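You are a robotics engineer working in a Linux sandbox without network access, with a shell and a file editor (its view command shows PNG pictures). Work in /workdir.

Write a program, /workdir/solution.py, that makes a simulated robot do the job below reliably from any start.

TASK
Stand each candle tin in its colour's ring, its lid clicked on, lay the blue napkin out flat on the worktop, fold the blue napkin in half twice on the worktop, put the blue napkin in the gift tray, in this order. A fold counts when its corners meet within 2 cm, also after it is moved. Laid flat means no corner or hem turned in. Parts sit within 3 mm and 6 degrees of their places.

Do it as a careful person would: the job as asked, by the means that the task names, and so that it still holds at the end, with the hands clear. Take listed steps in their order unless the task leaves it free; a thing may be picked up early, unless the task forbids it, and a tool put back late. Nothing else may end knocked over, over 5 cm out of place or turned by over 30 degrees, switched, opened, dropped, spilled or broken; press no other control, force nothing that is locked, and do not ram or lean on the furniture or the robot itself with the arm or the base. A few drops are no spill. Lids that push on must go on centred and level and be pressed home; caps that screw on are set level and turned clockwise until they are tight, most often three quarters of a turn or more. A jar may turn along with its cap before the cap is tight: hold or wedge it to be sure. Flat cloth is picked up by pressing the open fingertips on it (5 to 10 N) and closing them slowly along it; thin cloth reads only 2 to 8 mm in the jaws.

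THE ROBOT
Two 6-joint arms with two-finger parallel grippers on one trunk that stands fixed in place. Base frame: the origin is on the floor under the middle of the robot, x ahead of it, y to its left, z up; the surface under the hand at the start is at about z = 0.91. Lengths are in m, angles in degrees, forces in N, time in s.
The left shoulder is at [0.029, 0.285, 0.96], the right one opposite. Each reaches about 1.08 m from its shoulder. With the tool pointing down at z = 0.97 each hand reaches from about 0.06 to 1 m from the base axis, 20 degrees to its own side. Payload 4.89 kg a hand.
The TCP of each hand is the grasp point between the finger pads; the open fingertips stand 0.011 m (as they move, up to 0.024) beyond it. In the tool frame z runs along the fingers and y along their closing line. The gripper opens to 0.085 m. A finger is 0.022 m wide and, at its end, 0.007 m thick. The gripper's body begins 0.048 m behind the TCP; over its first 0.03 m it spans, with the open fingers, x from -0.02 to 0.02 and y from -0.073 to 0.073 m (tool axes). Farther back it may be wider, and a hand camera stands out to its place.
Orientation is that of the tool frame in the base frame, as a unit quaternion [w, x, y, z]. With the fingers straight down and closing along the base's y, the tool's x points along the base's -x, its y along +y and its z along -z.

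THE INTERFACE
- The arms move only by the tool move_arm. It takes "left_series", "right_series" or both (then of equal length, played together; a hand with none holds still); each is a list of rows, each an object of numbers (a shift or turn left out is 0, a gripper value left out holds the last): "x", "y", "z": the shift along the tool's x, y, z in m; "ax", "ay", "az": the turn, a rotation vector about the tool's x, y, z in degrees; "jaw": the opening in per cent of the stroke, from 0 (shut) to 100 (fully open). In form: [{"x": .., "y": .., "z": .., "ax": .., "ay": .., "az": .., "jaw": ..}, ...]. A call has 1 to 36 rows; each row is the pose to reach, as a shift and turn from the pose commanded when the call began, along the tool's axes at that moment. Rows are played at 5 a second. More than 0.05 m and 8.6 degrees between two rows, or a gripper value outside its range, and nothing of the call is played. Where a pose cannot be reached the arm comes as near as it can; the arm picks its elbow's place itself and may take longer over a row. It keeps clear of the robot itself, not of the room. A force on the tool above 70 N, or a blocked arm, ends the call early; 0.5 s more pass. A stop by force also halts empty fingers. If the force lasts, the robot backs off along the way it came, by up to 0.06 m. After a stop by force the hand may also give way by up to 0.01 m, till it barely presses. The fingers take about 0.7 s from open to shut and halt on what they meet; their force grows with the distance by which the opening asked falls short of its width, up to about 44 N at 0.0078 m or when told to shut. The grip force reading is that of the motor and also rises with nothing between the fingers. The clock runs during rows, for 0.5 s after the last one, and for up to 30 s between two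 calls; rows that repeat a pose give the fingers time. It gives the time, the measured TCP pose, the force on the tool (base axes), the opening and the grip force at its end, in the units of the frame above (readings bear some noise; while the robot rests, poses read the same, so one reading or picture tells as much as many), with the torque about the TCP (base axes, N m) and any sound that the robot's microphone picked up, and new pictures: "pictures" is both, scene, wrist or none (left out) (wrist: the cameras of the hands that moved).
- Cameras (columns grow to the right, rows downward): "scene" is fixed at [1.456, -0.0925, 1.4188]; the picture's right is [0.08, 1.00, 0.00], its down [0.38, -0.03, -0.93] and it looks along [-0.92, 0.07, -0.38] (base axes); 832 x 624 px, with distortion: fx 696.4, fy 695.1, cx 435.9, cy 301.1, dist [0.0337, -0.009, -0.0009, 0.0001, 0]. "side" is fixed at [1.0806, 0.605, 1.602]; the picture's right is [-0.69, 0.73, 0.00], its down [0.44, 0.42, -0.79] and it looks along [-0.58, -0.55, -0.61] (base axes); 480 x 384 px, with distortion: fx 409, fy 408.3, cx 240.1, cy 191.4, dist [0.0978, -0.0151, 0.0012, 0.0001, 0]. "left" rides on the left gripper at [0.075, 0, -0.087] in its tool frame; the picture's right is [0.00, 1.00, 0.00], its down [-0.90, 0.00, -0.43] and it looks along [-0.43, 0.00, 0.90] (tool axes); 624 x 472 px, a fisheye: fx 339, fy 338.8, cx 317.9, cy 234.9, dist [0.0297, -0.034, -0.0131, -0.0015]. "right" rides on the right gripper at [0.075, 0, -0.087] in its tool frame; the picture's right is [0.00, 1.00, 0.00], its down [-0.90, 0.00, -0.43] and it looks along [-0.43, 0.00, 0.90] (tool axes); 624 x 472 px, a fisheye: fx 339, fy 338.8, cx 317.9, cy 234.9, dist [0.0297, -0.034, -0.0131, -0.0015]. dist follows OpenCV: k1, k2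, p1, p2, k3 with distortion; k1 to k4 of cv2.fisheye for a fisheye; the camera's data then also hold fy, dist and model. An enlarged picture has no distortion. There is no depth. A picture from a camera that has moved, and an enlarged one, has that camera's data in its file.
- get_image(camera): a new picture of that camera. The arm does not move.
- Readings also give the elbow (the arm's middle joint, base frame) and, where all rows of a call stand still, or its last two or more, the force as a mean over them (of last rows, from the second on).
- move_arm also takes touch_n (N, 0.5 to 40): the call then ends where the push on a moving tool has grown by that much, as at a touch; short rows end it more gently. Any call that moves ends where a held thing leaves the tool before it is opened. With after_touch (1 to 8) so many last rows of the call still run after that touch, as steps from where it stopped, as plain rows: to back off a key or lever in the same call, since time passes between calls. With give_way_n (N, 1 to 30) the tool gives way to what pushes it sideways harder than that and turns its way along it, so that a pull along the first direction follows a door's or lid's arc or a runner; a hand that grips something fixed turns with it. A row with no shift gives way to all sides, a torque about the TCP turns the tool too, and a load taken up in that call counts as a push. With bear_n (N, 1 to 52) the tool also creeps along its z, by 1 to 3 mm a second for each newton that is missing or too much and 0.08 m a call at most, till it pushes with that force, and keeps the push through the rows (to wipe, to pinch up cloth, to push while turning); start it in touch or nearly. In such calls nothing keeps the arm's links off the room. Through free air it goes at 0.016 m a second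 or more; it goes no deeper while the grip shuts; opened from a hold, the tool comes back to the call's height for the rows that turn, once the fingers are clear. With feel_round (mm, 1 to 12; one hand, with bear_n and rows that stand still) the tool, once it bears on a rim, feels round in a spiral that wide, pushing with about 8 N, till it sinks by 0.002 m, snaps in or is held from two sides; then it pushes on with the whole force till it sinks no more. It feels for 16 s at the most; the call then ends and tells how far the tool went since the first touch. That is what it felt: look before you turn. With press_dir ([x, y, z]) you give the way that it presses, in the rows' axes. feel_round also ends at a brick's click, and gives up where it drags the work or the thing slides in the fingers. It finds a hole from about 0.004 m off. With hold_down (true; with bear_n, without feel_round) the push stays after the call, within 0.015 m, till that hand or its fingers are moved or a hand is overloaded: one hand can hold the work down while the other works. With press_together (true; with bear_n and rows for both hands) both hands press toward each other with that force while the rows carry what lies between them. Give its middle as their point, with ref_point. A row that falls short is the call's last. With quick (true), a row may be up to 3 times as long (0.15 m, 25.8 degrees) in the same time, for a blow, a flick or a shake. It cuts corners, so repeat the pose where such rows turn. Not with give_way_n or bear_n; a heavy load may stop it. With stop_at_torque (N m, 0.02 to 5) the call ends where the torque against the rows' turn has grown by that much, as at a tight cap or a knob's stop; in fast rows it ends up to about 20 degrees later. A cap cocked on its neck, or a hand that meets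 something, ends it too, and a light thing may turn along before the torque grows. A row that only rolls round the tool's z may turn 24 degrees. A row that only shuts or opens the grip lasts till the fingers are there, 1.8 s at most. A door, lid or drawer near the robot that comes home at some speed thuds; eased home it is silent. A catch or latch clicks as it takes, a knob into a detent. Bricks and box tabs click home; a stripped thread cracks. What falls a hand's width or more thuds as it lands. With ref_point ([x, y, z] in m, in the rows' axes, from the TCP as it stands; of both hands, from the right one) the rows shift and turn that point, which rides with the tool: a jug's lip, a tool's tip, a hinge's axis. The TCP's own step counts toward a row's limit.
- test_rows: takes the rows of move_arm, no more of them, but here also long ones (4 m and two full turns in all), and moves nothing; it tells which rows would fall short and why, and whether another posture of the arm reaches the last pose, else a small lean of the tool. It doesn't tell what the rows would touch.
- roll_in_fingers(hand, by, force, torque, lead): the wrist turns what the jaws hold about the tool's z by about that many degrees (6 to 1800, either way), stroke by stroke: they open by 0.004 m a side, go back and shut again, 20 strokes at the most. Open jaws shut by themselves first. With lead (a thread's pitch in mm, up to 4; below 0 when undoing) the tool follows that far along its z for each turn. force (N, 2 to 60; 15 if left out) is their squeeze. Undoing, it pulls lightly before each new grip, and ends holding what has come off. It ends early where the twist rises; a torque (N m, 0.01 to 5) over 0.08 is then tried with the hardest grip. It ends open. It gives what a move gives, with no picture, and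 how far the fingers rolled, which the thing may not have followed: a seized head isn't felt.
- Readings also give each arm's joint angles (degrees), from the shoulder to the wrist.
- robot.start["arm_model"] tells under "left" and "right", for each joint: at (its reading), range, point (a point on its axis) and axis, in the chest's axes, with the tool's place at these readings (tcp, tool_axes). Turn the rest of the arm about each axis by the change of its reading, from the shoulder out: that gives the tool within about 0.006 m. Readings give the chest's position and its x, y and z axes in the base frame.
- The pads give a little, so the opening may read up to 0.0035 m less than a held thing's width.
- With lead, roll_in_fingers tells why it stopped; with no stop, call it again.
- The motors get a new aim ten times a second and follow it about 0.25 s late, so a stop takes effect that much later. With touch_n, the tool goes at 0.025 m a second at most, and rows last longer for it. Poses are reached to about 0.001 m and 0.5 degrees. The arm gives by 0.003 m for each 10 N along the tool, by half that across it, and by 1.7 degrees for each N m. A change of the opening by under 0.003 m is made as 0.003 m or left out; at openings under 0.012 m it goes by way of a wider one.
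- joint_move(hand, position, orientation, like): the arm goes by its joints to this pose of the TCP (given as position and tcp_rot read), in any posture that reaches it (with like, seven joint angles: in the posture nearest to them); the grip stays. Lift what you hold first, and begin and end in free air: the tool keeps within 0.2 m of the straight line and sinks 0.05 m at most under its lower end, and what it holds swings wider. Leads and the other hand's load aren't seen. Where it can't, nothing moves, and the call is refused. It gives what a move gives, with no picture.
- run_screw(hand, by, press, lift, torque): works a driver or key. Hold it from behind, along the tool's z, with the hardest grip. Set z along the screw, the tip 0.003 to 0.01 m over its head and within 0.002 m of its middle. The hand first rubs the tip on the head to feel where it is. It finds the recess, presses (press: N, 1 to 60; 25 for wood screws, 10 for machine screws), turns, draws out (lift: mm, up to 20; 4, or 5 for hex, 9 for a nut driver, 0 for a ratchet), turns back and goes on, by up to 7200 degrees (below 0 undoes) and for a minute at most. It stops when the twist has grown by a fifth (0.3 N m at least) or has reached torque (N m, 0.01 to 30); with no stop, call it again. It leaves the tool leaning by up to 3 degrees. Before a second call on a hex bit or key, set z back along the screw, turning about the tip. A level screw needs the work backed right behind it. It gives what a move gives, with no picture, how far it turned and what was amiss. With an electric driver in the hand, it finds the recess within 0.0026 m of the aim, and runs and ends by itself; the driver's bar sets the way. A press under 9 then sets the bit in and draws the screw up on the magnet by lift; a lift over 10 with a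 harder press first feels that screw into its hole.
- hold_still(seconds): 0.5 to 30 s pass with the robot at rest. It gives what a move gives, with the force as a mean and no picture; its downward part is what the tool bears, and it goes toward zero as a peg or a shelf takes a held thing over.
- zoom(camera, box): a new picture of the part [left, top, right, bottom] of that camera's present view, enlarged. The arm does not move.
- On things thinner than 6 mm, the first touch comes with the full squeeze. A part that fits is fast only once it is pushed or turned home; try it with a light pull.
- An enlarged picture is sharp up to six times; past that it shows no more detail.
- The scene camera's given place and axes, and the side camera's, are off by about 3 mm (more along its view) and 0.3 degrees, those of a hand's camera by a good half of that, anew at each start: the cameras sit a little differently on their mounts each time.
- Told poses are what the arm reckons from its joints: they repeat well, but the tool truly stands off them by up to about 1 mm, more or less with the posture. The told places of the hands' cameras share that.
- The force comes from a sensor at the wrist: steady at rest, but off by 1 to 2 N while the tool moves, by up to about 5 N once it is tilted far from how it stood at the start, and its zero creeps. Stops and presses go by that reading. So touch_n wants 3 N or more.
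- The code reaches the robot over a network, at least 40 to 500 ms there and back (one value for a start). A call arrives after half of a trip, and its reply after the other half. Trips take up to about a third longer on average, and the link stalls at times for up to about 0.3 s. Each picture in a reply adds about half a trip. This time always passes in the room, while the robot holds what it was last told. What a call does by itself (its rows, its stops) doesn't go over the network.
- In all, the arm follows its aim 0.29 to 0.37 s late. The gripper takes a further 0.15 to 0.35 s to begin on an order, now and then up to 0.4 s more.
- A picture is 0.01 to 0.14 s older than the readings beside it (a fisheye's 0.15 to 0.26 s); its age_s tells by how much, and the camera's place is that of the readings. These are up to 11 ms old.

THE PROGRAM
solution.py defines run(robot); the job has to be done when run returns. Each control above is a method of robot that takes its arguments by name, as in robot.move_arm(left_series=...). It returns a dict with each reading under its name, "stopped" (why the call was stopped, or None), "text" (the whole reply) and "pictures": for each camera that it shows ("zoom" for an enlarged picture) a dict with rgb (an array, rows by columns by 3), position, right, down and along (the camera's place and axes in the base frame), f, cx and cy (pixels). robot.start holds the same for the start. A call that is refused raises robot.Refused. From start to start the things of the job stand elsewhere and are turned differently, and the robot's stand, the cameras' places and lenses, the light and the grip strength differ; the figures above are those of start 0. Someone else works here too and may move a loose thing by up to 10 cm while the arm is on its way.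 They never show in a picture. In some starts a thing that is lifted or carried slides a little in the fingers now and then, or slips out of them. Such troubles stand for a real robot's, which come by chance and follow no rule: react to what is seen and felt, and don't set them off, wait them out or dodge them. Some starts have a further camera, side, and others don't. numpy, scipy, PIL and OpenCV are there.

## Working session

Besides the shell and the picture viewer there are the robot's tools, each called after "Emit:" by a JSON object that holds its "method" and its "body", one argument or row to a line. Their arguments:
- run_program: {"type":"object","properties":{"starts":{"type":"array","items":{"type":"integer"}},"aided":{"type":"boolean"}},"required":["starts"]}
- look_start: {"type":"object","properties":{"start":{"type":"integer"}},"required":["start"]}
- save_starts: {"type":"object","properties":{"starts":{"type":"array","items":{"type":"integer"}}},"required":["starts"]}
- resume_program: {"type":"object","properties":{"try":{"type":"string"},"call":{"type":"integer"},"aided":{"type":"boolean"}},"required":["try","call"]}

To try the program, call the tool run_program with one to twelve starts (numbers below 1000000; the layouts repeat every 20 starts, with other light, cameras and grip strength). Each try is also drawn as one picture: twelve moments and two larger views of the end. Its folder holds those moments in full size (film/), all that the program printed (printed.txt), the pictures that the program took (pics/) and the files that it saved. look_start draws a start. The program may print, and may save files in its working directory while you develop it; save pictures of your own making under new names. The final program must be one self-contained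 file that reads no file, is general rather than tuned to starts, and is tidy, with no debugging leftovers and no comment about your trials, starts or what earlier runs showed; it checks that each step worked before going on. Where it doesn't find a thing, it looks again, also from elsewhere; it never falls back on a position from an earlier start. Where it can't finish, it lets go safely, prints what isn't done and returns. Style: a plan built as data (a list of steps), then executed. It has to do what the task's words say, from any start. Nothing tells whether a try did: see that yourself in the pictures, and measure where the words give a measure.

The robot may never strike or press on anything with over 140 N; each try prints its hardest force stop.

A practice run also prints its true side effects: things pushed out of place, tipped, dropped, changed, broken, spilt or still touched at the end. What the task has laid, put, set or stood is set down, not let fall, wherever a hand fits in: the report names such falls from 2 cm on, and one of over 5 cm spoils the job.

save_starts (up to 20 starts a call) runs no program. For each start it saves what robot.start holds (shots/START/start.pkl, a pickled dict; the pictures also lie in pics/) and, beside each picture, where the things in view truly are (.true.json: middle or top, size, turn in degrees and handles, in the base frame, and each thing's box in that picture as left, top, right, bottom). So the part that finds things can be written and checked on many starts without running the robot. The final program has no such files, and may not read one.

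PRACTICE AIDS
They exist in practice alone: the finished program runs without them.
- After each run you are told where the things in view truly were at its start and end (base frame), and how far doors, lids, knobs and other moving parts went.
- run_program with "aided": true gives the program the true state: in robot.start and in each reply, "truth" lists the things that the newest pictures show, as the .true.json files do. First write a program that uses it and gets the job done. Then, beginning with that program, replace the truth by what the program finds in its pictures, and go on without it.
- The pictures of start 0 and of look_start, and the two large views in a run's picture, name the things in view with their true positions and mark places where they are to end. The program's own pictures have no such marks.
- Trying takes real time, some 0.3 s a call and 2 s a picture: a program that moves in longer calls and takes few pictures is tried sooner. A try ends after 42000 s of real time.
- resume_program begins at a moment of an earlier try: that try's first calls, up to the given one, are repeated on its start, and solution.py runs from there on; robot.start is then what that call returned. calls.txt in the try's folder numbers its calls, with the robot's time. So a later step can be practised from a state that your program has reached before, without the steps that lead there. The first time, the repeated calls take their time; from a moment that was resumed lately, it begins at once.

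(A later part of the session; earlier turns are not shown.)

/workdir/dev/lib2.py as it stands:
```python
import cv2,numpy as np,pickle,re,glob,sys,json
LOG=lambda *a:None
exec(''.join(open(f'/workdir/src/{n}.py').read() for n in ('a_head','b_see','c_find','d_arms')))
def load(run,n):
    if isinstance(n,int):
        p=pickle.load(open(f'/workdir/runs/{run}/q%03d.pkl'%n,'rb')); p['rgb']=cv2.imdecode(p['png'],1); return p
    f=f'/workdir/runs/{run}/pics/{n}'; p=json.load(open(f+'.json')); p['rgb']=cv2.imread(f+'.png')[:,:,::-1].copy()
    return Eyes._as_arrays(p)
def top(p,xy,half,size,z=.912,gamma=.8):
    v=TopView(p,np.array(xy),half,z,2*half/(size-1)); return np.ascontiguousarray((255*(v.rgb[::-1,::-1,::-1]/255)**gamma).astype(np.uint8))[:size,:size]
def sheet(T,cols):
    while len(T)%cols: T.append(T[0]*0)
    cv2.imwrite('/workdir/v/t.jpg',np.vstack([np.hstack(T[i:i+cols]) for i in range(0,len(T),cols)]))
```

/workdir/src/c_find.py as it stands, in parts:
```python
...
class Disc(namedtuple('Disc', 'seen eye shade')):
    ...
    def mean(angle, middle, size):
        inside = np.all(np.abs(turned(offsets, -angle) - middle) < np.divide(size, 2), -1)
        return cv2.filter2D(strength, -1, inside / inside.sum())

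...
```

Emit:
{"method": "run_program", "body": {
  "starts": [427,447,467,487,431,451,435,438,425,420,423,428],
  "aided": true
}}

```text
start 427: the program ran to its end; ended at 487 s after 237 calls; force stops 0; side effects: gf napkin on the floor; picture: runs/039_start427/film.png
truly, at the start (base frame, m): candle tin middle [0.502, -0.166, 0.927], turned 44.0 degrees; candle tin middle [0.541, -0.283, 0.927], turned 179.0 degrees; candle tin middle [0.683, -0.152, 0.927], turned -151.0 degrees; candle tin middle [0.665, -0.25, 0.927], turned -171.0 degrees; tin lid middle [0.535, -0.359, 0.916], turned -86.0 degrees; tin lid middle [0.51, -0.497, 0.916], turned -85.0 degrees; tin lid middle [0.681, -0.368, 0.916], turned -55.0 degrees; tin lid middle [0.588, -0.487, 0.916], turned -79.0 degrees; blue napkin middle [0.624, 0.022, 0.924], its own corners [[0.65, 0.06, 0.911], [0.703, -0.018, 0.911], [0.595, -0.079, 0.911], [0.525, 0.096, 0.911]], 33% lying open; worktop top [0.85, 0.12, 0.91], turned -90.0 degrees; gift tray top [0.605, 0.364, 0.914], turned -90.0 degrees; gift tray middle [0.605, 0.44, 0.922], turned -90.0 degrees; whelk shell middle [0.76, 0.372, 0.923], turned 64.0 degrees; scallop shell middle [0.776, 0.316, 0.919], turned -134.0 degrees; cockle shell middle [0.76, 0.422, 0.921], turned -74.0 degrees; whelk shell middle [0.835, 0.325, 0.926], turned 69.0 degrees
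truly, at the end (base frame, m): candle tin middle [0.502, -0.166, 0.927], turned 44.0 degrees; candle tin middle [0.541, -0.283, 0.927], turned 179.0 degrees; candle tin middle [0.683, -0.152, 0.927], turned -151.0 degrees; candle tin middle [0.665, -0.25, 0.927], turned -171.0 degrees; tin lid middle [0.535, -0.359, 0.916], turned -86.0 degrees; tin lid middle [0.51, -0.497, 0.916], turned -85.0 degrees; tin lid middle [0.681, -0.368, 0.916], turned -55.0 degrees; tin lid middle [0.588, -0.487, 0.916], turned -79.0 degrees; blue napkin middle [0.427, 0.137, 0.011], its own corners [[0.471, 0.073, 0.001], [0.512, 0.109, 0.002], [0.33, -0.001, 0.003], [0.426, 0.215, 0.0]], 27% lying open; worktop top [0.85, 0.12, 0.91], turned -90.0 degrees; gift tray top [0.605, 0.364, 0.914], turned -90.0 degrees; scallop shell middle [0.776, 0.316, 0.919], turned -134.0 degrees; tea towel middle [0.84, -0.325, 0.913], its own corners [[0.726, -0.492, 0.911], [0.731, -0.49, 0.913], [0.73, -0.483, 0.914], [0.73, -0.479, 0.916]], 27% lying open; whelk shell middle [0.835, 0.325, 0.926], turned 69.0 degrees; cockle shell middle [0.889, 0.309, 0.921], turned -98.0 degrees; top linen drawer unit drawer middle [0.692, -0.255, 0.776], slid to -0.0 (shut 0.0, open 0.475)
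truly, parts that move: kitchen scale tare button slides from 0 (shut) to 2 (open) mm: -0 at the start, -0 to -0 on the way, -0 at the end; top linen drawer unit drawer slides from 0 (shut) to 475 (open) mm: -0 at the start, -0 to -0 on the way, -0 at the end
312 trouble with "the napkin put in the tray": it does not lie folded in its place
404 trouble with "the napkin laid out flat": it does not lie flat yet
450 trouble with "the napkin laid out flat": the napkin is not to be seen
461 trouble with "the napkin laid out flat": the napkin is not to be seen
473 trouble with "the napkin laid out flat": the napkin is not to be seen
484 trouble with "the napkin laid out flat": the napkin is not to be seen
486 NOT DONE: the napkin laid out flat
486 NOT DONE: the napkin folded once
486 NOT DONE: the napkin folded twice
486 NOT DONE: the napkin put in the tray

start 447: the program ran to its end; ended at 537 s after 192 calls; force stops 0; side effects: none; picture: runs/039_start447/film.png
truly, at the start (base frame, m): candle tin middle [0.502, -0.166, 0.927], turned 44.0 degrees; candle tin middle [0.541, -0.283, 0.927], turned 179.0 degrees; candle tin middle [0.683, -0.152, 0.927], turned -151.0 degrees; candle tin middle [0.665, -0.25, 0.927], turned -171.0 degrees; tin lid middle [0.535, -0.359, 0.916], turned -86.0 degrees; tin lid middle [0.51, -0.497, 0.916], turned -85.0 degrees; tin lid middle [0.681, -0.368, 0.916], turned -55.0 degrees; tin lid middle [0.588, -0.487, 0.916], turned -79.0 degrees; blue napkin middle [0.624, 0.022, 0.924], its own corners [[0.65, 0.06, 0.911], [0.703, -0.018, 0.911], [0.595, -0.079, 0.911], [0.525, 0.096, 0.911]], 33% lying open; worktop top [0.85, 0.12, 0.91], turned -90.0 degrees; gift tray top [0.605, 0.364, 0.914],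 turned -90.0 degrees; gift tray middle [0.605, 0.44, 0.922], turned -90.0 degrees; scallop shell middle [0.776, 0.316, 0.919], turned -134.0 degrees; whelk shell middle [0.76, 0.372, 0.923], turned 64.0 degrees; cockle shell middle [0.76, 0.422, 0.921], turned -74.0 degrees; whelk shell middle [0.835, 0.325, 0.926], turned 69.0 degrees
truly, at the end (base frame, m): candle tin middle [0.502, -0.166, 0.927], turned 44.0 degrees; candle tin middle [0.541, -0.283, 0.927], turned 179.0 degrees; candle tin middle [0.683, -0.152, 0.927], turned -151.0 degrees; candle tin middle [0.665, -0.25, 0.927], turned -171.0 degrees; tin lid middle [0.535, -0.359, 0.916], turned -86.0 degrees; tin lid middle [0.51, -0.497, 0.916], turned -85.0 degrees; tin lid middle [0.681, -0.368, 0.916], turned -55.0 degrees; tin lid middle [0.588, -0.487, 0.916], turned -79.0 degrees; blue napkin middle [0.594, 0.075, 0.915], its own corners [[0.755, 0.02, 0.913], [0.584, 0.238, 0.926], [0.626, 0.151, 0.912], [0.555, -0.066, 0.918]], 61% lying open; worktop top [0.85, 0.12, 0.91], turned -90.0 degrees; gift tray top [0.557, 0.339, 0.914], turned -90.0 degrees; gift tray middle [0.556, 0.415, 0.922], turned -90.0 degrees; scallop shell middle [0.776, 0.316, 0.919], turned -134.0 degrees; whelk shell middle [0.76, 0.372, 0.923], turned 64.0 degrees; cockle shell middle [0.76, 0.422, 0.921], turned -74.0 degrees; whelk shell middle [0.835, 0.325, 0.926], turned 69.0 degrees
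truly, parts that move: kitchen scale tare button slides from 0 (shut) to 2 (open) mm: -0 at the start, -0 to -0 on the way, -0 at the end; top linen drawer unit drawer slides from 0 (shut) to 475 (open) mm: -0 at the start, -0 to -0 on the way, -0 at the end
247 trouble with "the napkin folded twice": it does not lie neatly folded at the edge
315 trouble with "the napkin laid out flat": it does not lie flat yet
379 trouble with "the napkin laid out flat": it does not lie flat yet
425 trouble with "the napkin laid out flat": the fingers did not take the cloth
478 trouble with "the napkin laid out flat": the fingers did not take the cloth
528 trouble with "the napkin laid out flat": the fingers did not take the cloth
537 NOT DONE: the napkin laid out flat
537 NOT DONE: the napkin folded once
537 NOT DONE: the napkin folded twice
537 NOT DONE: the napkin put in the tray

start 467: the program ran to its end; ended at 525 s after 245 calls; force stops 0; side effects: none; picture: runs/039_start467/film.png
truly, at the start (base frame, m): candle tin middle [0.502, -0.166, 0.927], turned 44.0 degrees; candle tin middle [0.541, -0.283, 0.927], turned 179.0 degrees; candle tin middle [0.683, -0.152, 0.927], turned -151.0 degrees; candle tin middle [0.665, -0.25, 0.927], turned -171.0 degrees; tin lid middle [0.535, -0.359, 0.916], turned -86.0 degrees; tin lid middle [0.51, -0.497, 0.916], turned -85.0 degrees; tin lid middle [0.681, -0.368, 0.916], turned -55.0 degrees; tin lid middle [0.588, -0.487, 0.916], turned -79.0 degrees; blue napkin middle [0.624, 0.022, 0.924], its own corners [[0.65, 0.06, 0.911], [0.703, -0.018, 0.911], [0.595, -0.079, 0.911], [0.525, 0.096, 0.911]], 33% lying open; worktop top [0.85, 0.12, 0.91], turned -90.0 degrees; gift tray top [0.605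, 0.364, 0.914], turned -90.0 degrees; gift tray middle [0.605, 0.44, 0.922], turned -90.0 degrees; scallop shell middle [0.776, 0.316, 0.919], turned -134.0 degrees; whelk shell middle [0.76, 0.372, 0.923], turned 64.0 degrees; cockle shell middle [0.76, 0.422, 0.921], turned -74.0 degrees; whelk shell middle [0.835, 0.325, 0.926], turned 69.0 degrees
truly, at the end (base frame, m): candle tin middle [0.502, -0.166, 0.927], turned 44.0 degrees; candle tin middle [0.541, -0.283, 0.927], turned 179.0 degrees; candle tin middle [0.683, -0.152, 0.927], turned -151.0 degrees; candle tin middle [0.665, -0.25, 0.927], turned -171.0 degrees; tin lid middle [0.535, -0.359, 0.916], turned -86.0 degrees; tin lid middle [0.51, -0.497, 0.916], turned -85.0 degrees; tin lid middle [0.681, -0.368, 0.916], turned -55.0 degrees; tin lid middle [0.588, -0.487, 0.916], turned -79.0 degrees; blue napkin middle [0.596, 0.358, 0.918], its own corners [[0.519, 0.294, 0.916], [0.53, 0.292, 0.917], [0.529, 0.292, 0.916], [0.523, 0.29, 0.919]], 27% lying open; worktop top [0.85, 0.12, 0.91], turned -90.0 degrees; gift tray top [0.605, 0.364, 0.914], turned -90.0 degrees; gift tray middle [0.605, 0.44, 0.922], turned -90.0 degrees; whelk shell middle [0.76, 0.372, 0.923], turned 64.0 degrees; cockle shell middle [0.76, 0.422, 0.921], turned -74.0 degrees; scallop shell middle [0.776, 0.316, 0.919], turned -134.0 degrees; scallop shell middle [0.768, 0.488, 0.92], turned -86.0 degrees
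truly, parts that move: kitchen scale tare button slides from 0 (shut) to 2 (open) mm: -0 at the start, -0 to -0 on the way, -0 at the end; top linen drawer unit drawer slides from 0 (shut) to 475 (open) mm: -0 at the start, -0 to -0 on the way, -0 at the end
201 trouble with "the napkin folded twice": it does not lie neatly folded at the edge
255 trouble with "the napkin laid out flat": it does not lie flat yet
326 trouble with "the napkin laid out flat": stopped in row 3 (left hand): the held thing left the tool

start 487: the program ran to its end; ended at 384 s after 172 calls; force stops 0; side effects: none; picture: runs/039_start487/film.png
truly, at the start (base frame, m): candle tin middle [0.502, -0.166, 0.927], turned 44.0 degrees; candle tin middle [0.541, -0.283, 0.927], turned 179.0 degrees; candle tin middle [0.683, -0.153, 0.927], turned -151.0 degrees; candle tin middle [0.665, -0.25, 0.927], turned -171.0 degrees; tin lid middle [0.535, -0.359, 0.916], turned -86.0 degrees; tin lid middle [0.51, -0.497, 0.916], turned -85.0 degrees; tin lid middle [0.68, -0.368, 0.916], turned -55.0 degrees; tin lid middle [0.588, -0.487, 0.916], turned -79.0 degrees; blue napkin middle [0.624, 0.022, 0.924], its own corners [[0.65, 0.06, 0.911], [0.703, -0.018, 0.911], [0.595, -0.08, 0.911], [0.525, 0.096, 0.911]], 33% lying open; worktop top [0.85, 0.12, 0.91], turned -90.0 degrees; gift tray top [0.605, 0.364, 0.914], turned -90.0 degrees; gift tray middle [0.605, 0.44, 0.922], turned -90.0 degrees; tea towel middle [0.84, -0.325, 0.913], its own corners [[0.726, -0.492, 0.911], [0.731, -0.49, 0.913], [0.73, -0.484, 0.914], [0.73, -0.479, 0.916]], 27% lying open
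truly, at the end (base frame, m): candle tin middle [0.502, -0.166, 0.927], turned 44.0 degrees; candle tin middle [0.541, -0.283, 0.927], turned 179.0 degrees; candle tin middle [0.683, -0.153, 0.927], turned -151.0 degrees; candle tin middle [0.665, -0.25, 0.927], turned -171.0 degrees; tin lid middle [0.535, -0.359, 0.916], turned -86.0 degrees; tin lid middle [0.51, -0.497, 0.916], turned -85.0 degrees; tin lid middle [0.68, -0.368, 0.916], turned -55.0 degrees; tin lid middle [0.588, -0.487, 0.916], turned -79.0 degrees; blue napkin middle [0.639, 0.085, 0.922], its own corners [[0.72, 0.002, 0.911], [0.598, 0.01, 0.911], [0.647, 0.019, 0.911], [0.709, 0.124, 0.911]], 34% lying open; worktop top [0.85, 0.12, 0.91], turned -90.0 degrees; gift tray top [0.605, 0.364, 0.914], turned -90.0 degrees; scallop shell middle [0.776, 0.316, 0.919], turned -134.0 degrees; whelk shell middle [0.835, 0.325, 0.926], turned 69.0 degrees; cockle shell middle [0.889, 0.309, 0.921], turned -98.0 degrees; whelk shell middle [0.761, 0.372, 0.923], turned 64.0 degrees; cream candle middle [1.06, 0.137, 0.956], turned -90.0 degrees
truly, parts that move: kitchen scale tare button slides from 0 (shut) to 2 (open) mm: -0 at the start, -0 to -0 on the way, -0 at the end; top linen drawer unit drawer slides from 0 (shut) to 475 (open) mm: -0 at the start, -0 to -0 on the way, -0 at the end
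271 trouble with "the napkin put in the tray": it does not lie folded in its place
314 trouble with "the napkin laid out flat": the arm did not get there
331 trouble with "the napkin laid out flat": the arm did not get there
348 trouble with "the napkin laid out flat": the arm did not get there
365 trouble with "the napkin laid out flat": the arm did not get there
381 trouble with "the napkin laid out flat": the arm did not get there
384 NOT DONE: the napkin laid out flat
384 NOT DONE: the napkin folded once
384 NOT DONE: the napkin folded twice
384 NOT DONE: the napkin put in the tray

start 431: the program ran to its end; ended at 273 s after 118 calls; force stops 0; side effects: none; picture: runs/039_start431/film.png
truly, at the start (base frame, m): candle tin middle [0.468, -0.319, 0.927], turned 105.0 degrees; candle tin middle [0.428, -0.458, 0.927], turned 81.0 degrees; candle tin middle [0.65, -0.268, 0.927], turned -97.0 degrees; candle tin middle [0.585, -0.436, 0.927], turned 41.0 degrees; tin lid middle [0.422, -0.549, 0.916], turned -92.0 degrees; tin lid middle [0.459, -0.627, 0.916], turned -83.0 degrees; tin lid middle [0.575, -0.546, 0.916], turned -88.0 degrees; tin lid middle [0.578, -0.624, 0.916], turned 165.0 degrees; blue napkin middle [0.518, -0.104, 0.927], its own corners [[0.544, -0.044, 0.911], [0.589, -0.129, 0.911], [0.486, -0.196, 0.911], [0.417, 0.0, 0.911]], 35% lying open; worktop top [0.75, -0.03, 0.91], turned -90.0 degrees; gift tray top [0.505, 0.214, 0.914], turned -90.0 degrees; tea towel middle [0.74, -0.475, 0.913], its own corners [[0.626, -0.642, 0.911], [0.631, -0.64, 0.913], [0.63, -0.633, 0.914], [0.63, -0.629, 0.916]], 27% lying open; gift tray middle [0.505, 0.29, 0.922], turned -90.0 degrees; top linen drawer unit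 drawer middle [0.592, -0.405, 0.776], slid to -0.0 (shut 0.0, open 0.475); kitchen roll middle [0.945, -0.5, 1.025], turned -90.0 degrees; price sticker middle [0.927, -0.418, 0.962], turned -22.0 degrees
truly, at the end (base frame, m): candle tin middle [0.468, -0.319, 0.927], turned 105.0 degrees; candle tin middle [0.428, -0.458, 0.927], turned 81.0 degrees; candle tin middle [0.65, -0.268, 0.927], turned -97.0 degrees; candle tin middle [0.585, -0.436, 0.927], turned 41.0 degrees; tin lid middle [0.422, -0.549, 0.916], turned -92.0 degrees; tin lid middle [0.459, -0.627, 0.916], turned -83.0 degrees; tin lid middle [0.575, -0.546, 0.916], turned -88.0 degrees; tin lid middle [0.578, -0.624, 0.916], turned 165.0 degrees; blue napkin middle [0.508, 0.218, 0.922], its own corners [[0.464, 0.246, 0.916], [0.434, 0.141, 0.919], [0.429, 0.144, 0.918], [0.467, 0.234, 0.916]], 25% lying open; worktop top [0.75, -0.03, 0.91], turned -90.0 degrees; gift tray top [0.505, 0.214, 0.914], turned -90.0 degrees; gift tray middle [0.505, 0.29, 0.922], turned -90.0 degrees; whelk shell middle [0.66, 0.222, 0.923], turned 64.0 degrees; cockle shell middle [0.66, 0.272, 0.921], turned -74.0 degrees; scallop shell middle [0.676, 0.166, 0.919], turned -134.0 degrees; scallop shell middle [0.668, 0.338, 0.92], turned -86.0 degrees
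truly, parts that move: top linen drawer unit drawer slides from 0 (shut) to 475 (open) mm: -0 at the start, -0 to -0 on the way, -0 at the end; kitchen scale tare button slides from 0 (shut) to 2 (open) mm: -0 at the start, -0 to -0 on the way, -0 at the end
54 trouble with "the napkin laid out flat": the fingers did not take the cloth

start 451: the program ran to its end; ended at 322 s after 127 calls; force stops 0; side effects: none; picture: runs/039_start451/film.png
truly, at the start (base frame, m): candle tin middle [0.468, -0.319, 0.927], turned 105.0 degrees; candle tin middle [0.428, -0.458, 0.927], turned 81.0 degrees; candle tin middle [0.65, -0.268, 0.927], turned -97.0 degrees; candle tin middle [0.585, -0.436, 0.927], turned 41.0 degrees; tin lid middle [0.422, -0.549, 0.916], turned -92.0 degrees; tin lid middle [0.459, -0.627, 0.916], turned -83.0 degrees; tin lid middle [0.575, -0.546, 0.916], turned -88.0 degrees; tin lid middle [0.578, -0.624, 0.916], turned 165.0 degrees; blue napkin middle [0.518, -0.104, 0.927], its own corners [[0.544, -0.044, 0.911], [0.589, -0.129, 0.911], [0.486, -0.196, 0.911], [0.417, 0.0, 0.911]], 35% lying open; worktop top [0.75, -0.03, 0.91], turned -90.0 degrees; gift tray top [0.505, 0.214, 0.914], turned -90.0 degrees; scallop shell middle [0.676, 0.166, 0.919], turned -134.0 degrees; gift tray middle [0.505, 0.29, 0.922], turned -90.0 degrees; tea towel middle [0.74, -0.475, 0.913], its own corners [[0.626, -0.642, 0.911], [0.631, -0.64, 0.913], [0.63, -0.634, 0.914], [0.63, -0.629, 0.916]], 27% lying open; whelk shell middle [0.66, 0.222, 0.923], turned 64.0 degrees; whelk shell middle [0.735, 0.175, 0.926], turned 69.0 degrees
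truly, at the end (base frame, m): candle tin middle [0.468, -0.319, 0.927], turned 105.0 degrees; candle tin middle [0.428, -0.458, 0.927], turned 81.0 degrees; candle tin middle [0.65, -0.268, 0.927], turned -97.0 degrees; candle tin middle [0.585, -0.436, 0.927], turned 41.0 degrees; tin lid middle [0.422, -0.549, 0.916], turned -92.0 degrees; tin lid middle [0.459, -0.627, 0.916], turned -83.0 degrees; tin lid middle [0.575, -0.546, 0.916], turned -88.0 degrees; tin lid middle [0.578, -0.624, 0.916], turned 165.0 degrees; blue napkin middle [0.494, 0.211, 0.92], its own corners [[0.435, 0.143, 0.916], [0.431, 0.14, 0.921], [0.422, 0.144, 0.92], [0.439, 0.142, 0.916]], 26% lying open; worktop top [0.75, -0.03, 0.91], turned -90.0 degrees; gift tray top [0.505, 0.214, 0.914], turned -90.0 degrees; gift tray middle [0.505, 0.29, 0.922], turned -90.0 degrees; whelk shell middle [0.66, 0.222, 0.923], turned 64.0 degrees; cockle shell middle [0.66, 0.272, 0.921], turned -74.0 degrees; scallop shell middle [0.676, 0.166, 0.919], turned -134.0 degrees; scallop shell middle [0.668, 0.338, 0.92], turned -86.0 degrees
truly, parts that move: kitchen scale tare button slides from 0 (shut) to 2 (open) mm: -0 at the start, -0 to -0 on the way, -0 at the end; top linen drawer unit drawer slides from 0 (shut) to 475 (open) mm: -0 at the start, -0 to -0 on the way, -0 at the end
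64 trouble with "the napkin laid out flat": the fingers did not take the cloth
128 trouble with "the napkin laid out flat": it does not lie flat yet

start 435: the program ran to its end; ended at 302 s after 123 calls; force stops 0; side effects: none; picture: runs/039_start435/film.png
truly, at the start (base frame, m): candle tin middle [0.56, -0.25, 0.927], turned -133.0 degrees; candle tin middle [0.634, -0.405, 0.927], turned -99.0 degrees; candle tin middle [0.74, -0.277, 0.927], turned -9.0 degrees; candle tin middle [0.73, -0.366, 0.927], turned 71.0 degrees; tin lid middle [0.607, -0.485, 0.916], turned -90.0 degrees; tin lid middle [0.586, -0.586, 0.916], turned -148.0 degrees; tin lid middle [0.683, -0.482, 0.916], turned -98.0 degrees; tin lid middle [0.641, -0.246, 0.916], turned 177.0 degrees; blue napkin middle [0.684, -0.038, 0.928], its own corners [[0.714, -0.006, 0.911], [0.756, -0.083, 0.911], [0.629, -0.103, 0.91], [0.597, 0.058, 0.911]], 30% lying open; worktop top [0.9, 0.02, 0.91], turned -90.0 degrees; gift tray top [0.655, 0.264, 0.914], turned -90.0 degrees; tea towel middle [0.89, -0.425, 0.913], its own corners [[0.776, -0.592, 0.911], [0.781, -0.59, 0.913], [0.78, -0.583, 0.914], [0.78, -0.579, 0.916]], 27% lying open; gift tray middle [0.655, 0.34, 0.922], turned -90.0 degrees; top linen drawer unit drawer middle [0.742, -0.355, 0.776], slid to -0.0 (shut 0.0, open 0.475)
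truly, at the end (base frame, m): candle tin middle [0.56, -0.25, 0.927], turned -133.0 degrees; candle tin middle [0.634, -0.405, 0.927], turned -99.0 degrees; candle tin middle [0.74, -0.277, 0.927], turned -9.0 degrees; candle tin middle [0.73, -0.366, 0.927], turned 71.0 degrees; tin lid middle [0.607, -0.485, 0.916], turned -90.0 degrees; tin lid middle [0.586, -0.586, 0.916], turned -148.0 degrees; tin lid middle [0.683, -0.482, 0.916], turned -98.0 degrees; tin lid middle [0.641, -0.246, 0.916], turned 177.0 degrees; blue napkin middle [0.652, 0.26, 0.918], its own corners [[0.58, 0.19, 0.916], [0.58, 0.192, 0.927], [0.579, 0.193, 0.92], [0.583, 0.191, 0.921]], 26% lying open; worktop top [0.9, 0.02, 0.91], turned -90.0 degrees; gift tray top [0.655, 0.264, 0.914], turned -90.0 degrees; gift tray middle [0.655, 0.34, 0.922], turned -90.0 degrees; whelk shell middle [0.81, 0.272, 0.923], turned 64.0 degrees; cockle shell middle [0.81, 0.322, 0.921], turned -74.0 degrees; scallop shell middle [0.826, 0.216, 0.919], turned -134.0 degrees; scallop shell middle [0.818, 0.388, 0.92], turned -86.0 degrees
truly, parts that move: top linen drawer unit drawer slides from 0 (shut) to 475 (open) mm: -0 at the start, -0 to -0 on the way, -0 at the end; kitchen scale tare button slides from 0 (shut) to 2 (open) mm: -0 at the start, -0 to -0 on the way, -0 at the end; right glassware cupboard door turns from 0 (shut) to 94 (open) degrees: 0 at the start, 0 to 0 on the way, 0 at the end

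start 438: the program ran to its end; ended at 526 s after 230 calls; force stops 0; side effects: none; picture: runs/039_start438/film.png
truly, at the start (base frame, m): candle tin middle [0.478, -0.135, 0.927], turned 152.0 degrees; candle tin middle [0.493, -0.224, 0.927], turned -65.0 degrees; candle tin middle [0.59, -0.089, 0.927], turned 176.0 degrees; candle tin middle [0.637, -0.246, 0.927], turned -158.0 degrees; tin lid middle [0.475, -0.359, 0.916], turned 3.0 degrees; tin lid middle [0.497, -0.45, 0.916], turned -20.0 degrees; tin lid middle [0.579, -0.353, 0.916], turned -89.0 degrees; tin lid middle [0.618, -0.438, 0.916], turned 161.0 degrees; blue napkin middle [0.61, 0.111, 0.928], its own corners [[0.612, 0.161, 0.92], [0.683, 0.104, 0.911], [0.598, -0.003, 0.911], [0.475, 0.168, 0.911]], 32% lying open; worktop top [0.8, 0.17, 0.91], turned -90.0 degrees; gift tray top [0.555, 0.414, 0.914], turned -90.0 degrees; gift tray middle [0.555, 0.49, 0.922], turned -90.0 degrees; scallop shell middle [0.726, 0.366, 0.919], turned -134.0 degrees; whelk shell middle [0.71, 0.422, 0.923], turned 64.0 degrees; cockle shell middle [0.71, 0.472, 0.921], turned -74.0 degrees; whelk shell middle [0.785, 0.375, 0.926], turned 69.0 degrees
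truly, at the end (base frame, m): candle tin middle [0.478, -0.135, 0.927], turned 152.0 degrees; candle tin middle [0.493, -0.224, 0.927], turned -65.0 degrees; candle tin middle [0.592, -0.092, 0.927], turned 176.0 degrees; candle tin middle [0.637, -0.246, 0.927], turned -158.0 degrees; tin lid middle [0.475, -0.359, 0.916], turned 3.0 degrees; tin lid middle [0.497, -0.45, 0.916], turned -20.0 degrees; tin lid middle [0.579, -0.353, 0.916], turned -89.0 degrees; tin lid middle [0.618, -0.438, 0.916], turned 161.0 degrees; blue napkin middle [0.546, 0.41, 0.921], its own corners [[0.476, 0.344, 0.916], [0.474, 0.348, 0.916], [0.47, 0.347, 0.927], [0.48, 0.341, 0.916]], 25% lying open; worktop top [0.8, 0.17, 0.91], turned -90.0 degrees; gift tray top [0.555, 0.414, 0.914], turned -90.0 degrees; gift tray middle [0.555, 0.49, 0.922], turned -90.0 degrees; whelk shell middle [0.71, 0.422, 0.923], turned 64.0 degrees; cockle shell middle [0.71, 0.472, 0.921], turned -74.0 degrees; scallop shell middle [0.726, 0.366, 0.919], turned -134.0 degrees; scallop shell middle [0.718, 0.538, 0.92], turned -86.0 degrees
truly, parts that move: kitchen scale tare button slides from 0 (shut) to 2 (open) mm: -0 at the start, -0 to -0 on the way, -0 at the end; top linen drawer unit drawer slides from 0 (shut) to 475 (open) mm: -0 at the start, -0 to -0 on the way, -0 at the end; second linen drawer unit drawer slides from 0 (shut) to 475 (open) mm: 0 at the start, 0 to 0 on the way, 0 at the end
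176 trouble with "the napkin folded twice": it does not lie neatly folded at the edge
215 trouble with "the napkin laid out flat": the fingers did not take the cloth
270 trouble with "the napkin laid out flat": it does not lie flat yet
329 trouble with "the napkin laid out flat": it does not lie flat yet

start 425: the program ran to its end; ended at 366 s after 139 calls; force stops 0; side effects: none; picture: runs/039_start425/film.png
truly, at the start (base frame, m): candle tin middle [0.603, -0.361, 0.927], turned 167.0 degrees; candle tin middle [0.597, -0.454, 0.927], turned 135.0 degrees; candle tin middle [0.757, -0.227, 0.927], turned -35.0 degrees; candle tin middle [0.709, -0.372, 0.927], turned 35.0 degrees; tin lid middle [0.682, -0.494, 0.916], turned 12.0 degrees; tin lid middle [0.631, -0.594, 0.916], turned 29.0 degrees; tin lid middle [0.765, -0.456, 0.916], turned -172.0 degrees; tin lid middle [0.764, -0.583, 0.916], turned -133.0 degrees; blue napkin middle [0.721, -0.024, 0.924], its own corners [[0.763, 0.006, 0.911], [0.794, -0.084, 0.911], [0.615, -0.101, 0.911], [0.669, 0.106, 0.911]], 33% lying open; worktop top [0.95, 0.02, 0.91], turned -90.0 degrees; gift tray top [0.705, 0.264, 0.914], turned -90.0 degrees; gift tray middle [0.705, 0.34, 0.922], turned -90.0 degrees
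truly, at the end (base frame, m): candle tin middle [0.603, -0.361, 0.927], turned 167.0 degrees; candle tin middle [0.597, -0.454, 0.927], turned 135.0 degrees; candle tin middle [0.757, -0.227, 0.927], turned -35.0 degrees; candle tin middle [0.709, -0.372, 0.927], turned 35.0 degrees; tin lid middle [0.682, -0.494, 0.916], turned 12.0 degrees; tin lid middle [0.631, -0.594, 0.916], turned 29.0 degrees; tin lid middle [0.765, -0.456, 0.916], turned -172.0 degrees; tin lid middle [0.764, -0.583, 0.916], turned -133.0 degrees; blue napkin middle [0.707, 0.269, 0.922], its own corners [[0.673, 0.304, 0.916], [0.634, 0.194, 0.917], [0.628, 0.197, 0.916], [0.679, 0.293, 0.916]], 25% lying open; worktop top [0.95, 0.02, 0.91], turned -90.0 degrees; gift tray top [0.705, 0.264, 0.914], turned -90.0 degrees; gift tray middle [0.705, 0.34, 0.922], turned -90.0 degrees; whelk shell middle [0.86, 0.272, 0.923], turned 64.0 degrees; cockle shell middle [0.86, 0.322, 0.921], turned -74.0 degrees; scallop shell middle [0.876, 0.216, 0.919], turned -134.0 degrees; scallop shell middle [0.868, 0.388, 0.92], turned -86.0 degrees
truly, parts that move: kitchen scale tare button slides from 0 (shut) to 2 (open) mm: -0 at the start, -0 to -0 on the way, -0 at the end; top linen drawer unit drawer slides from 0 (shut) to 475 (open) mm: -0 at the start, -0 to -0 on the way, -0 at the end; right glassware cupboard door turns from 0 (shut) to 94 (open) degrees: 0 at the start, 0 to 0 on the way, 0 at the end
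67 trouble with "the napkin laid out flat": the fingers did not take the cloth

start 420: the program ran to its end; ended at 508 s after 239 calls; force stops 0; side effects: none; picture: runs/039_start420/film.png
truly, at the start (base frame, m): candle tin middle [0.529, -0.453, 0.927], turned -87.0 degrees; candle tin middle [0.504, -0.334, 0.927], turned 94.0 degrees; candle tin middle [0.674, -0.12, 0.927], turned -10.0 degrees; candle tin middle [0.695, -0.254, 0.927], turned 95.0 degrees; tin lid middle [0.529, -0.182, 0.916], turned -97.0 degrees; tin lid middle [0.582, -0.378, 0.916], turned -171.0 degrees; tin lid middle [0.614, -0.256, 0.916], turned -177.0 degrees; tin lid middle [0.674, -0.405, 0.916], turned 171.0 degrees; blue napkin middle [0.613, 0.075, 0.928], its own corners [[0.638, 0.116, 0.911], [0.683, 0.031, 0.911], [0.551, -0.025, 0.911], [0.522, 0.183, 0.911]], 30% lying open; worktop top [0.85, 0.12, 0.91], turned -90.0 degrees; gift tray top [0.605, 0.364, 0.914], turned -90.0 degrees; gift tray middle [0.605, 0.44, 0.922], turned -90.0 degrees; scallop shell middle [0.776, 0.316, 0.919], turned -134.0 degrees; whelk shell middle [0.761, 0.372, 0.923], turned 64.0 degrees; cockle shell middle [0.76, 0.422, 0.921], turned -74.0 degrees; whelk shell middle [0.835, 0.325, 0.926], turned 69.0 degrees
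truly, at the end (base frame, m): candle tin middle [0.529, -0.453, 0.927], turned -87.0 degrees; candle tin middle [0.504, -0.334, 0.927], turned 94.0 degrees; candle tin middle [0.674, -0.12, 0.927], turned -10.0 degrees; candle tin middle [0.695, -0.254, 0.927], turned 95.0 degrees; tin lid middle [0.529, -0.182, 0.916], turned -97.0 degrees; tin lid middle [0.582, -0.378, 0.916], turned -171.0 degrees; tin lid middle [0.614, -0.256, 0.916], turned -177.0 degrees; tin lid middle [0.674, -0.405, 0.916], turned 171.0 degrees; blue napkin middle [0.589, 0.36, 0.918], its own corners [[0.516, 0.294, 0.922], [0.519, 0.295, 0.92], [0.513, 0.294, 0.919], [0.525, 0.289, 0.921]], 26% lying open; worktop top [0.85, 0.12, 0.91], turned -90.0 degrees; gift tray top [0.605, 0.364, 0.914], turned -90.0 degrees; gift tray middle [0.605, 0.44, 0.922], turned -90.0 degrees; whelk shell middle [0.761, 0.372, 0.923], turned 64.0 degrees; cockle shell middle [0.76, 0.422, 0.921], turned -74.0 degrees; scallop shell middle [0.776, 0.316, 0.919], turned -134.0 degrees; scallop shell middle [0.768, 0.488, 0.92], turned -86.0 degrees
truly, parts that move: kitchen scale tare button slides from 0 (shut) to 2 (open) mm: -0 at the start, -0 to -0 on the way, -0 at the end; top linen drawer unit drawer slides from 0 (shut) to 475 (open) mm: -0 at the start, -0 to -0 on the way, -0 at the end
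123 trouble with "the napkin folded once": forced
197 trouble with "the napkin laid out flat": it does not lie flat yet
252 trouble with "the napkin laid out flat": it does not lie flat yet
318 trouble with "the napkin laid out flat": it does not lie flat yet

start 423: the program ran to its end; ended at 497 s after 199 calls; force stops 0; side effects: none; picture: runs/039_start423/film.png
truly, at the start (base frame, m): candle tin middle [0.619, -0.154, 0.927], turned -116.0 degrees; candle tin middle [0.581, -0.239, 0.927], turned 128.0 degrees; candle tin middle [0.707, -0.15, 0.927], turned 179.0 degrees; candle tin middle [0.711, -0.231, 0.927], turned 145.0 degrees; tin lid middle [0.567, -0.336, 0.916], turned -94.0 degrees; tin lid middle [0.599, -0.452, 0.916], turned 166.0 degrees; tin lid middle [0.72, -0.352, 0.916], turned -64.0 degrees; tin lid middle [0.725, -0.453, 0.916], turned 92.0 degrees; blue napkin middle [0.674, 0.08, 0.924], its own corners [[0.713, 0.113, 0.911], [0.737, 0.02, 0.911], [0.607, 0.001, 0.911], [0.626, 0.218, 0.911]], 31% lying open; worktop top [0.9, 0.17, 0.91], turned -90.0 degrees; gift tray top [0.655, 0.414, 0.914], turned -90.0 degrees; gift tray middle [0.655, 0.49, 0.922], turned -90.0 degrees; scallop shell middle [0.826, 0.366, 0.919], turned -134.0 degrees
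truly, at the end (base frame, m): candle tin middle [0.619, -0.154, 0.927], turned -116.0 degrees; candle tin middle [0.581, -0.239, 0.927], turned 128.0 degrees; candle tin middle [0.707, -0.15, 0.927], turned 179.0 degrees; candle tin middle [0.711, -0.231, 0.927], turned 145.0 degrees; tin lid middle [0.567, -0.336, 0.916], turned -94.0 degrees; tin lid middle [0.599, -0.452, 0.916], turned 166.0 degrees; tin lid middle [0.72, -0.352, 0.916], turned -64.0 degrees; tin lid middle [0.725, -0.453, 0.916], turned 92.0 degrees; blue napkin middle [0.694, 0.097, 0.911], its own corners [[0.813, -0.05, 0.911], [0.832, 0.232, 0.913], [0.548, 0.24, 0.911], [0.558, -0.041, 0.913]], 94% lying open; worktop top [0.9, 0.17, 0.91], turned -90.0 degrees; gift tray top [0.655, 0.414, 0.914], turned -90.0 degrees; scallop shell middle [0.826, 0.366, 0.919], turned -134.0 degrees
truly, parts that move: kitchen scale tare button slides from 0 (shut) to 2 (open) mm: -0 at the start, -0 to -0 on the way, -0 at the end; top linen drawer unit drawer slides from 0 (shut) to 475 (open) mm: -0 at the start, -0 to -0 on the way, -0 at the end
145 trouble with "the napkin folded once": forced
236 trouble with "the napkin laid out flat": it does not lie flat yet
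303 trouble with "the napkin laid out flat": it does not lie flat yet
365 trouble with "the napkin laid out flat": it does not lie flat yet
432 trouble with "the napkin laid out flat": it does not lie flat yet
493 trouble with "the napkin laid out flat": it does not lie flat yet
497 NOT DONE: the napkin laid out flat
497 NOT DONE: the napkin folded once
497 NOT DONE: the napkin folded twice
497 NOT DONE: the napkin put in the tray

start 428: the program ran to its end; ended at 439 s after 199 calls; force stops 0; side effects: none; picture: runs/039_start428/film.png
truly, at the start (base frame, m): candle tin middle [0.753, -0.185, 0.927], turned -71.0 degrees; candle tin middle [0.662, -0.31, 0.927], turned -109.0 degrees; candle tin middle [0.726, -0.451, 0.927], turned 125.0 degrees; candle tin middle [0.758, -0.3, 0.927], turned 8.0 degrees; tin lid middle [0.628, -0.183, 0.916], turned -115.0 degrees; tin lid middle [0.602, -0.531, 0.916], turned -3.0 degrees; tin lid middle [0.629, -0.426, 0.916], turned 156.0 degrees; tin lid middle [0.716, -0.548, 0.916], turned 172.0 degrees; blue napkin middle [0.727, 0.007, 0.928], its own corners [[0.766, 0.037, 0.911], [0.792, -0.05, 0.911], [0.629, -0.049, 0.911], [0.708, 0.143, 0.911]], 31% lying open; worktop top [0.95, 0.07, 0.91], turned -90.0 degrees; gift tray top [0.705, 0.314, 0.914], turned -90.0 degrees
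truly, at the end (base frame, m): candle tin middle [0.753, -0.185, 0.927], turned -71.0 degrees; candle tin middle [0.662, -0.31, 0.927], turned -109.0 degrees; candle tin middle [0.726, -0.451, 0.927], turned 125.0 degrees; candle tin middle [0.758, -0.3, 0.927], turned 8.0 degrees; tin lid middle [0.628, -0.183, 0.916], turned -115.0 degrees; tin lid middle [0.602, -0.531, 0.916], turned -3.0 degrees; tin lid middle [0.629, -0.426, 0.916], turned 156.0 degrees; tin lid middle [0.716, -0.548, 0.916], turned 172.0 degrees; blue napkin middle [0.72, 0.017, 0.917], its own corners [[0.884, 0.0, 0.911], [0.716, 0.137, 0.919], [0.734, 0.097, 0.913], [0.678, -0.162, 0.922]], 54% lying open; worktop top [0.95, 0.07, 0.91], turned -90.0 degrees; gift tray top [0.705, 0.314, 0.914], turned -90.0 degrees; scallop shell middle [0.876, 0.266, 0.919], turned -134.0 degrees
truly, parts that move: kitchen scale tare button slides from 0 (shut) to 2 (open) mm: -0 at the start, -0 to -0 on the way, -0 at the end; top linen drawer unit drawer slides from 0 (shut) to 475 (open) mm: -0 at the start, -0 to -0 on the way, -0 at the end
133 trouble with "the napkin folded once": forced
217 trouble with "the napkin laid out flat": it does not lie flat yet
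270 trouble with "the napkin laid out flat": it does not lie flat yet
324 trouble with "the napkin laid out flat": it does not lie flat yet
348 trouble with "the napkin laid out flat": stopped in row 3 (right hand): the held thing left the tool
435 trouble with "the napkin laid out flat": it does not lie flat yet
439 NOT DONE: the napkin laid out flat
439 NOT DONE: the napkin folded once
439 NOT DONE: the napkin folded twice
439 NOT DONE: the napkin put in the tray
```

```bash
cd /workdir; for s in 427 447 467 487 431 451 435 438 425 420; do echo "$s: $(grep -h 'AT f2grip' runs/039_start$s/log.txt | head -1 | sed 's/.*tips//' | cut -c1-40) $(grep -h 'AT f2up' runs/039_start$s/log.txt | head -1| cut -c8-100) $(grep -h ' base ' runs/039_start$s/log.txt | head -1 | cut -c5-42)"; done; python - <<'E'
import sys; sys.path.insert(0,'dev')
from lib2 import *
T=[]
for s in (427,447,431,425):
    L=open(f'runs/039_start{s}/log.txt').read(); R=f'039_start{s}'
    n=int(re.search(r'AT f2up q(\d+)',L)[1]); im=load(R,n)['rgb'][:,:,::-1]; T.append(cv2.resize((255*(im/255.)**.7).astype(np.uint8)[:,76:548],(300,300)))
    m=re.search(r"CLOTH q(\d+) \['fold_again'\].*?(\[\[.*\]\])",L[L.index('AT f2up'):]); T.append(top(load(R,int(m[1])),np.mean(eval(m[2]),0)/1000,.13,300))
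sheet(T,4)
E
```

```text
427:  [[461, 117, 915], [462, 18, 916]] f2up q19 [[448, -61, 905], [559, -53, 1040], [559, -49, 1045], [457, -58, 910]] tips [[559, 6 base [-0.0166 -0.0092] 2.3 1.3 [0.4454
447:  [[461, 121, 915], [461, 21, 916]] f2up q19 [[444, -55, 902], [558, -56, 1038], [558, -51, 1043], [449, -54, 907]] tips [[557, 7 base [-0.0158 -0.0014] 1.1 0.7 [0.4452
467:  [[461, 119, 916], [462, 18, 915]] f2up q19 [[441, -32, 906], [558, -54, 1040], [558, -52, 1042], [446, -29, 915]] tips [[558, 7 base [-0.0151  0.0211] -6.9 1.8 [0.446
487:  [[461, 119, 915], [461, 18, 916]] f2up q19 [[446, -42, 908], [560, -53, 1041], [559, -51, 1046], [451, -39, 910]] tips [[559, 7 base [-0.0121  0.0098] -2.3 0.8 [0.449
431:  [[359, 13, 915], [361, -86, 916]] f2up q18 [[343, -76, 908], [457, -82, 1041], [456, -81, 1046], [346, -75, 911]] tips [[457, 4 base [-0.0144  0.0047] -1.3 0.9 [ 0.34
451:  [[360, 15, 914], [361, -83, 914]] f2up q21 [[346, -95, 909], [457, -83, 1040], [457, -79, 1044], [355, -95, 911]] tips [[457, 4 base [-0.0137 -0.0159] 5.0 0.6 [ 0.346
435:  [[510, 64, 916], [510, -36, 915]] f2up q20 [[494, -51, 904], [608, -51, 1043], [607, -50, 1040], [497, -49, 913]] tips [[607, 6 base [-0.015   0.0006] -0.0 -0.2 [0.49
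438:  [[412, 122, 915], [411, 22, 915]] f2up q17 [[394, -48, 906], [509, -54, 1041], [509, -53, 1043], [396, -47, 910]] tips [[509, 7 base [-0.016   0.0054] -1.6 -0.3 [0.39
425:  [[561, 64, 915], [561, -35, 915]] f2up q20 [[547, -50, 911], [658, -53, 1042], [658, -50, 1048], [554, -51, 911]] tips [[658, 7 base [-0.0118  0.0028] 0.3 0.8 [0.5492
420:  [[460, 121, 912], [461, 21, 913]] f2up q36 [[559, -53, 1043], [455, -30, 926], [442, -45, 905], [560, -56, 1037]] tips [[560, 7 base [-0.0145  0.0057] 0.4 1.0 [0.4485
```

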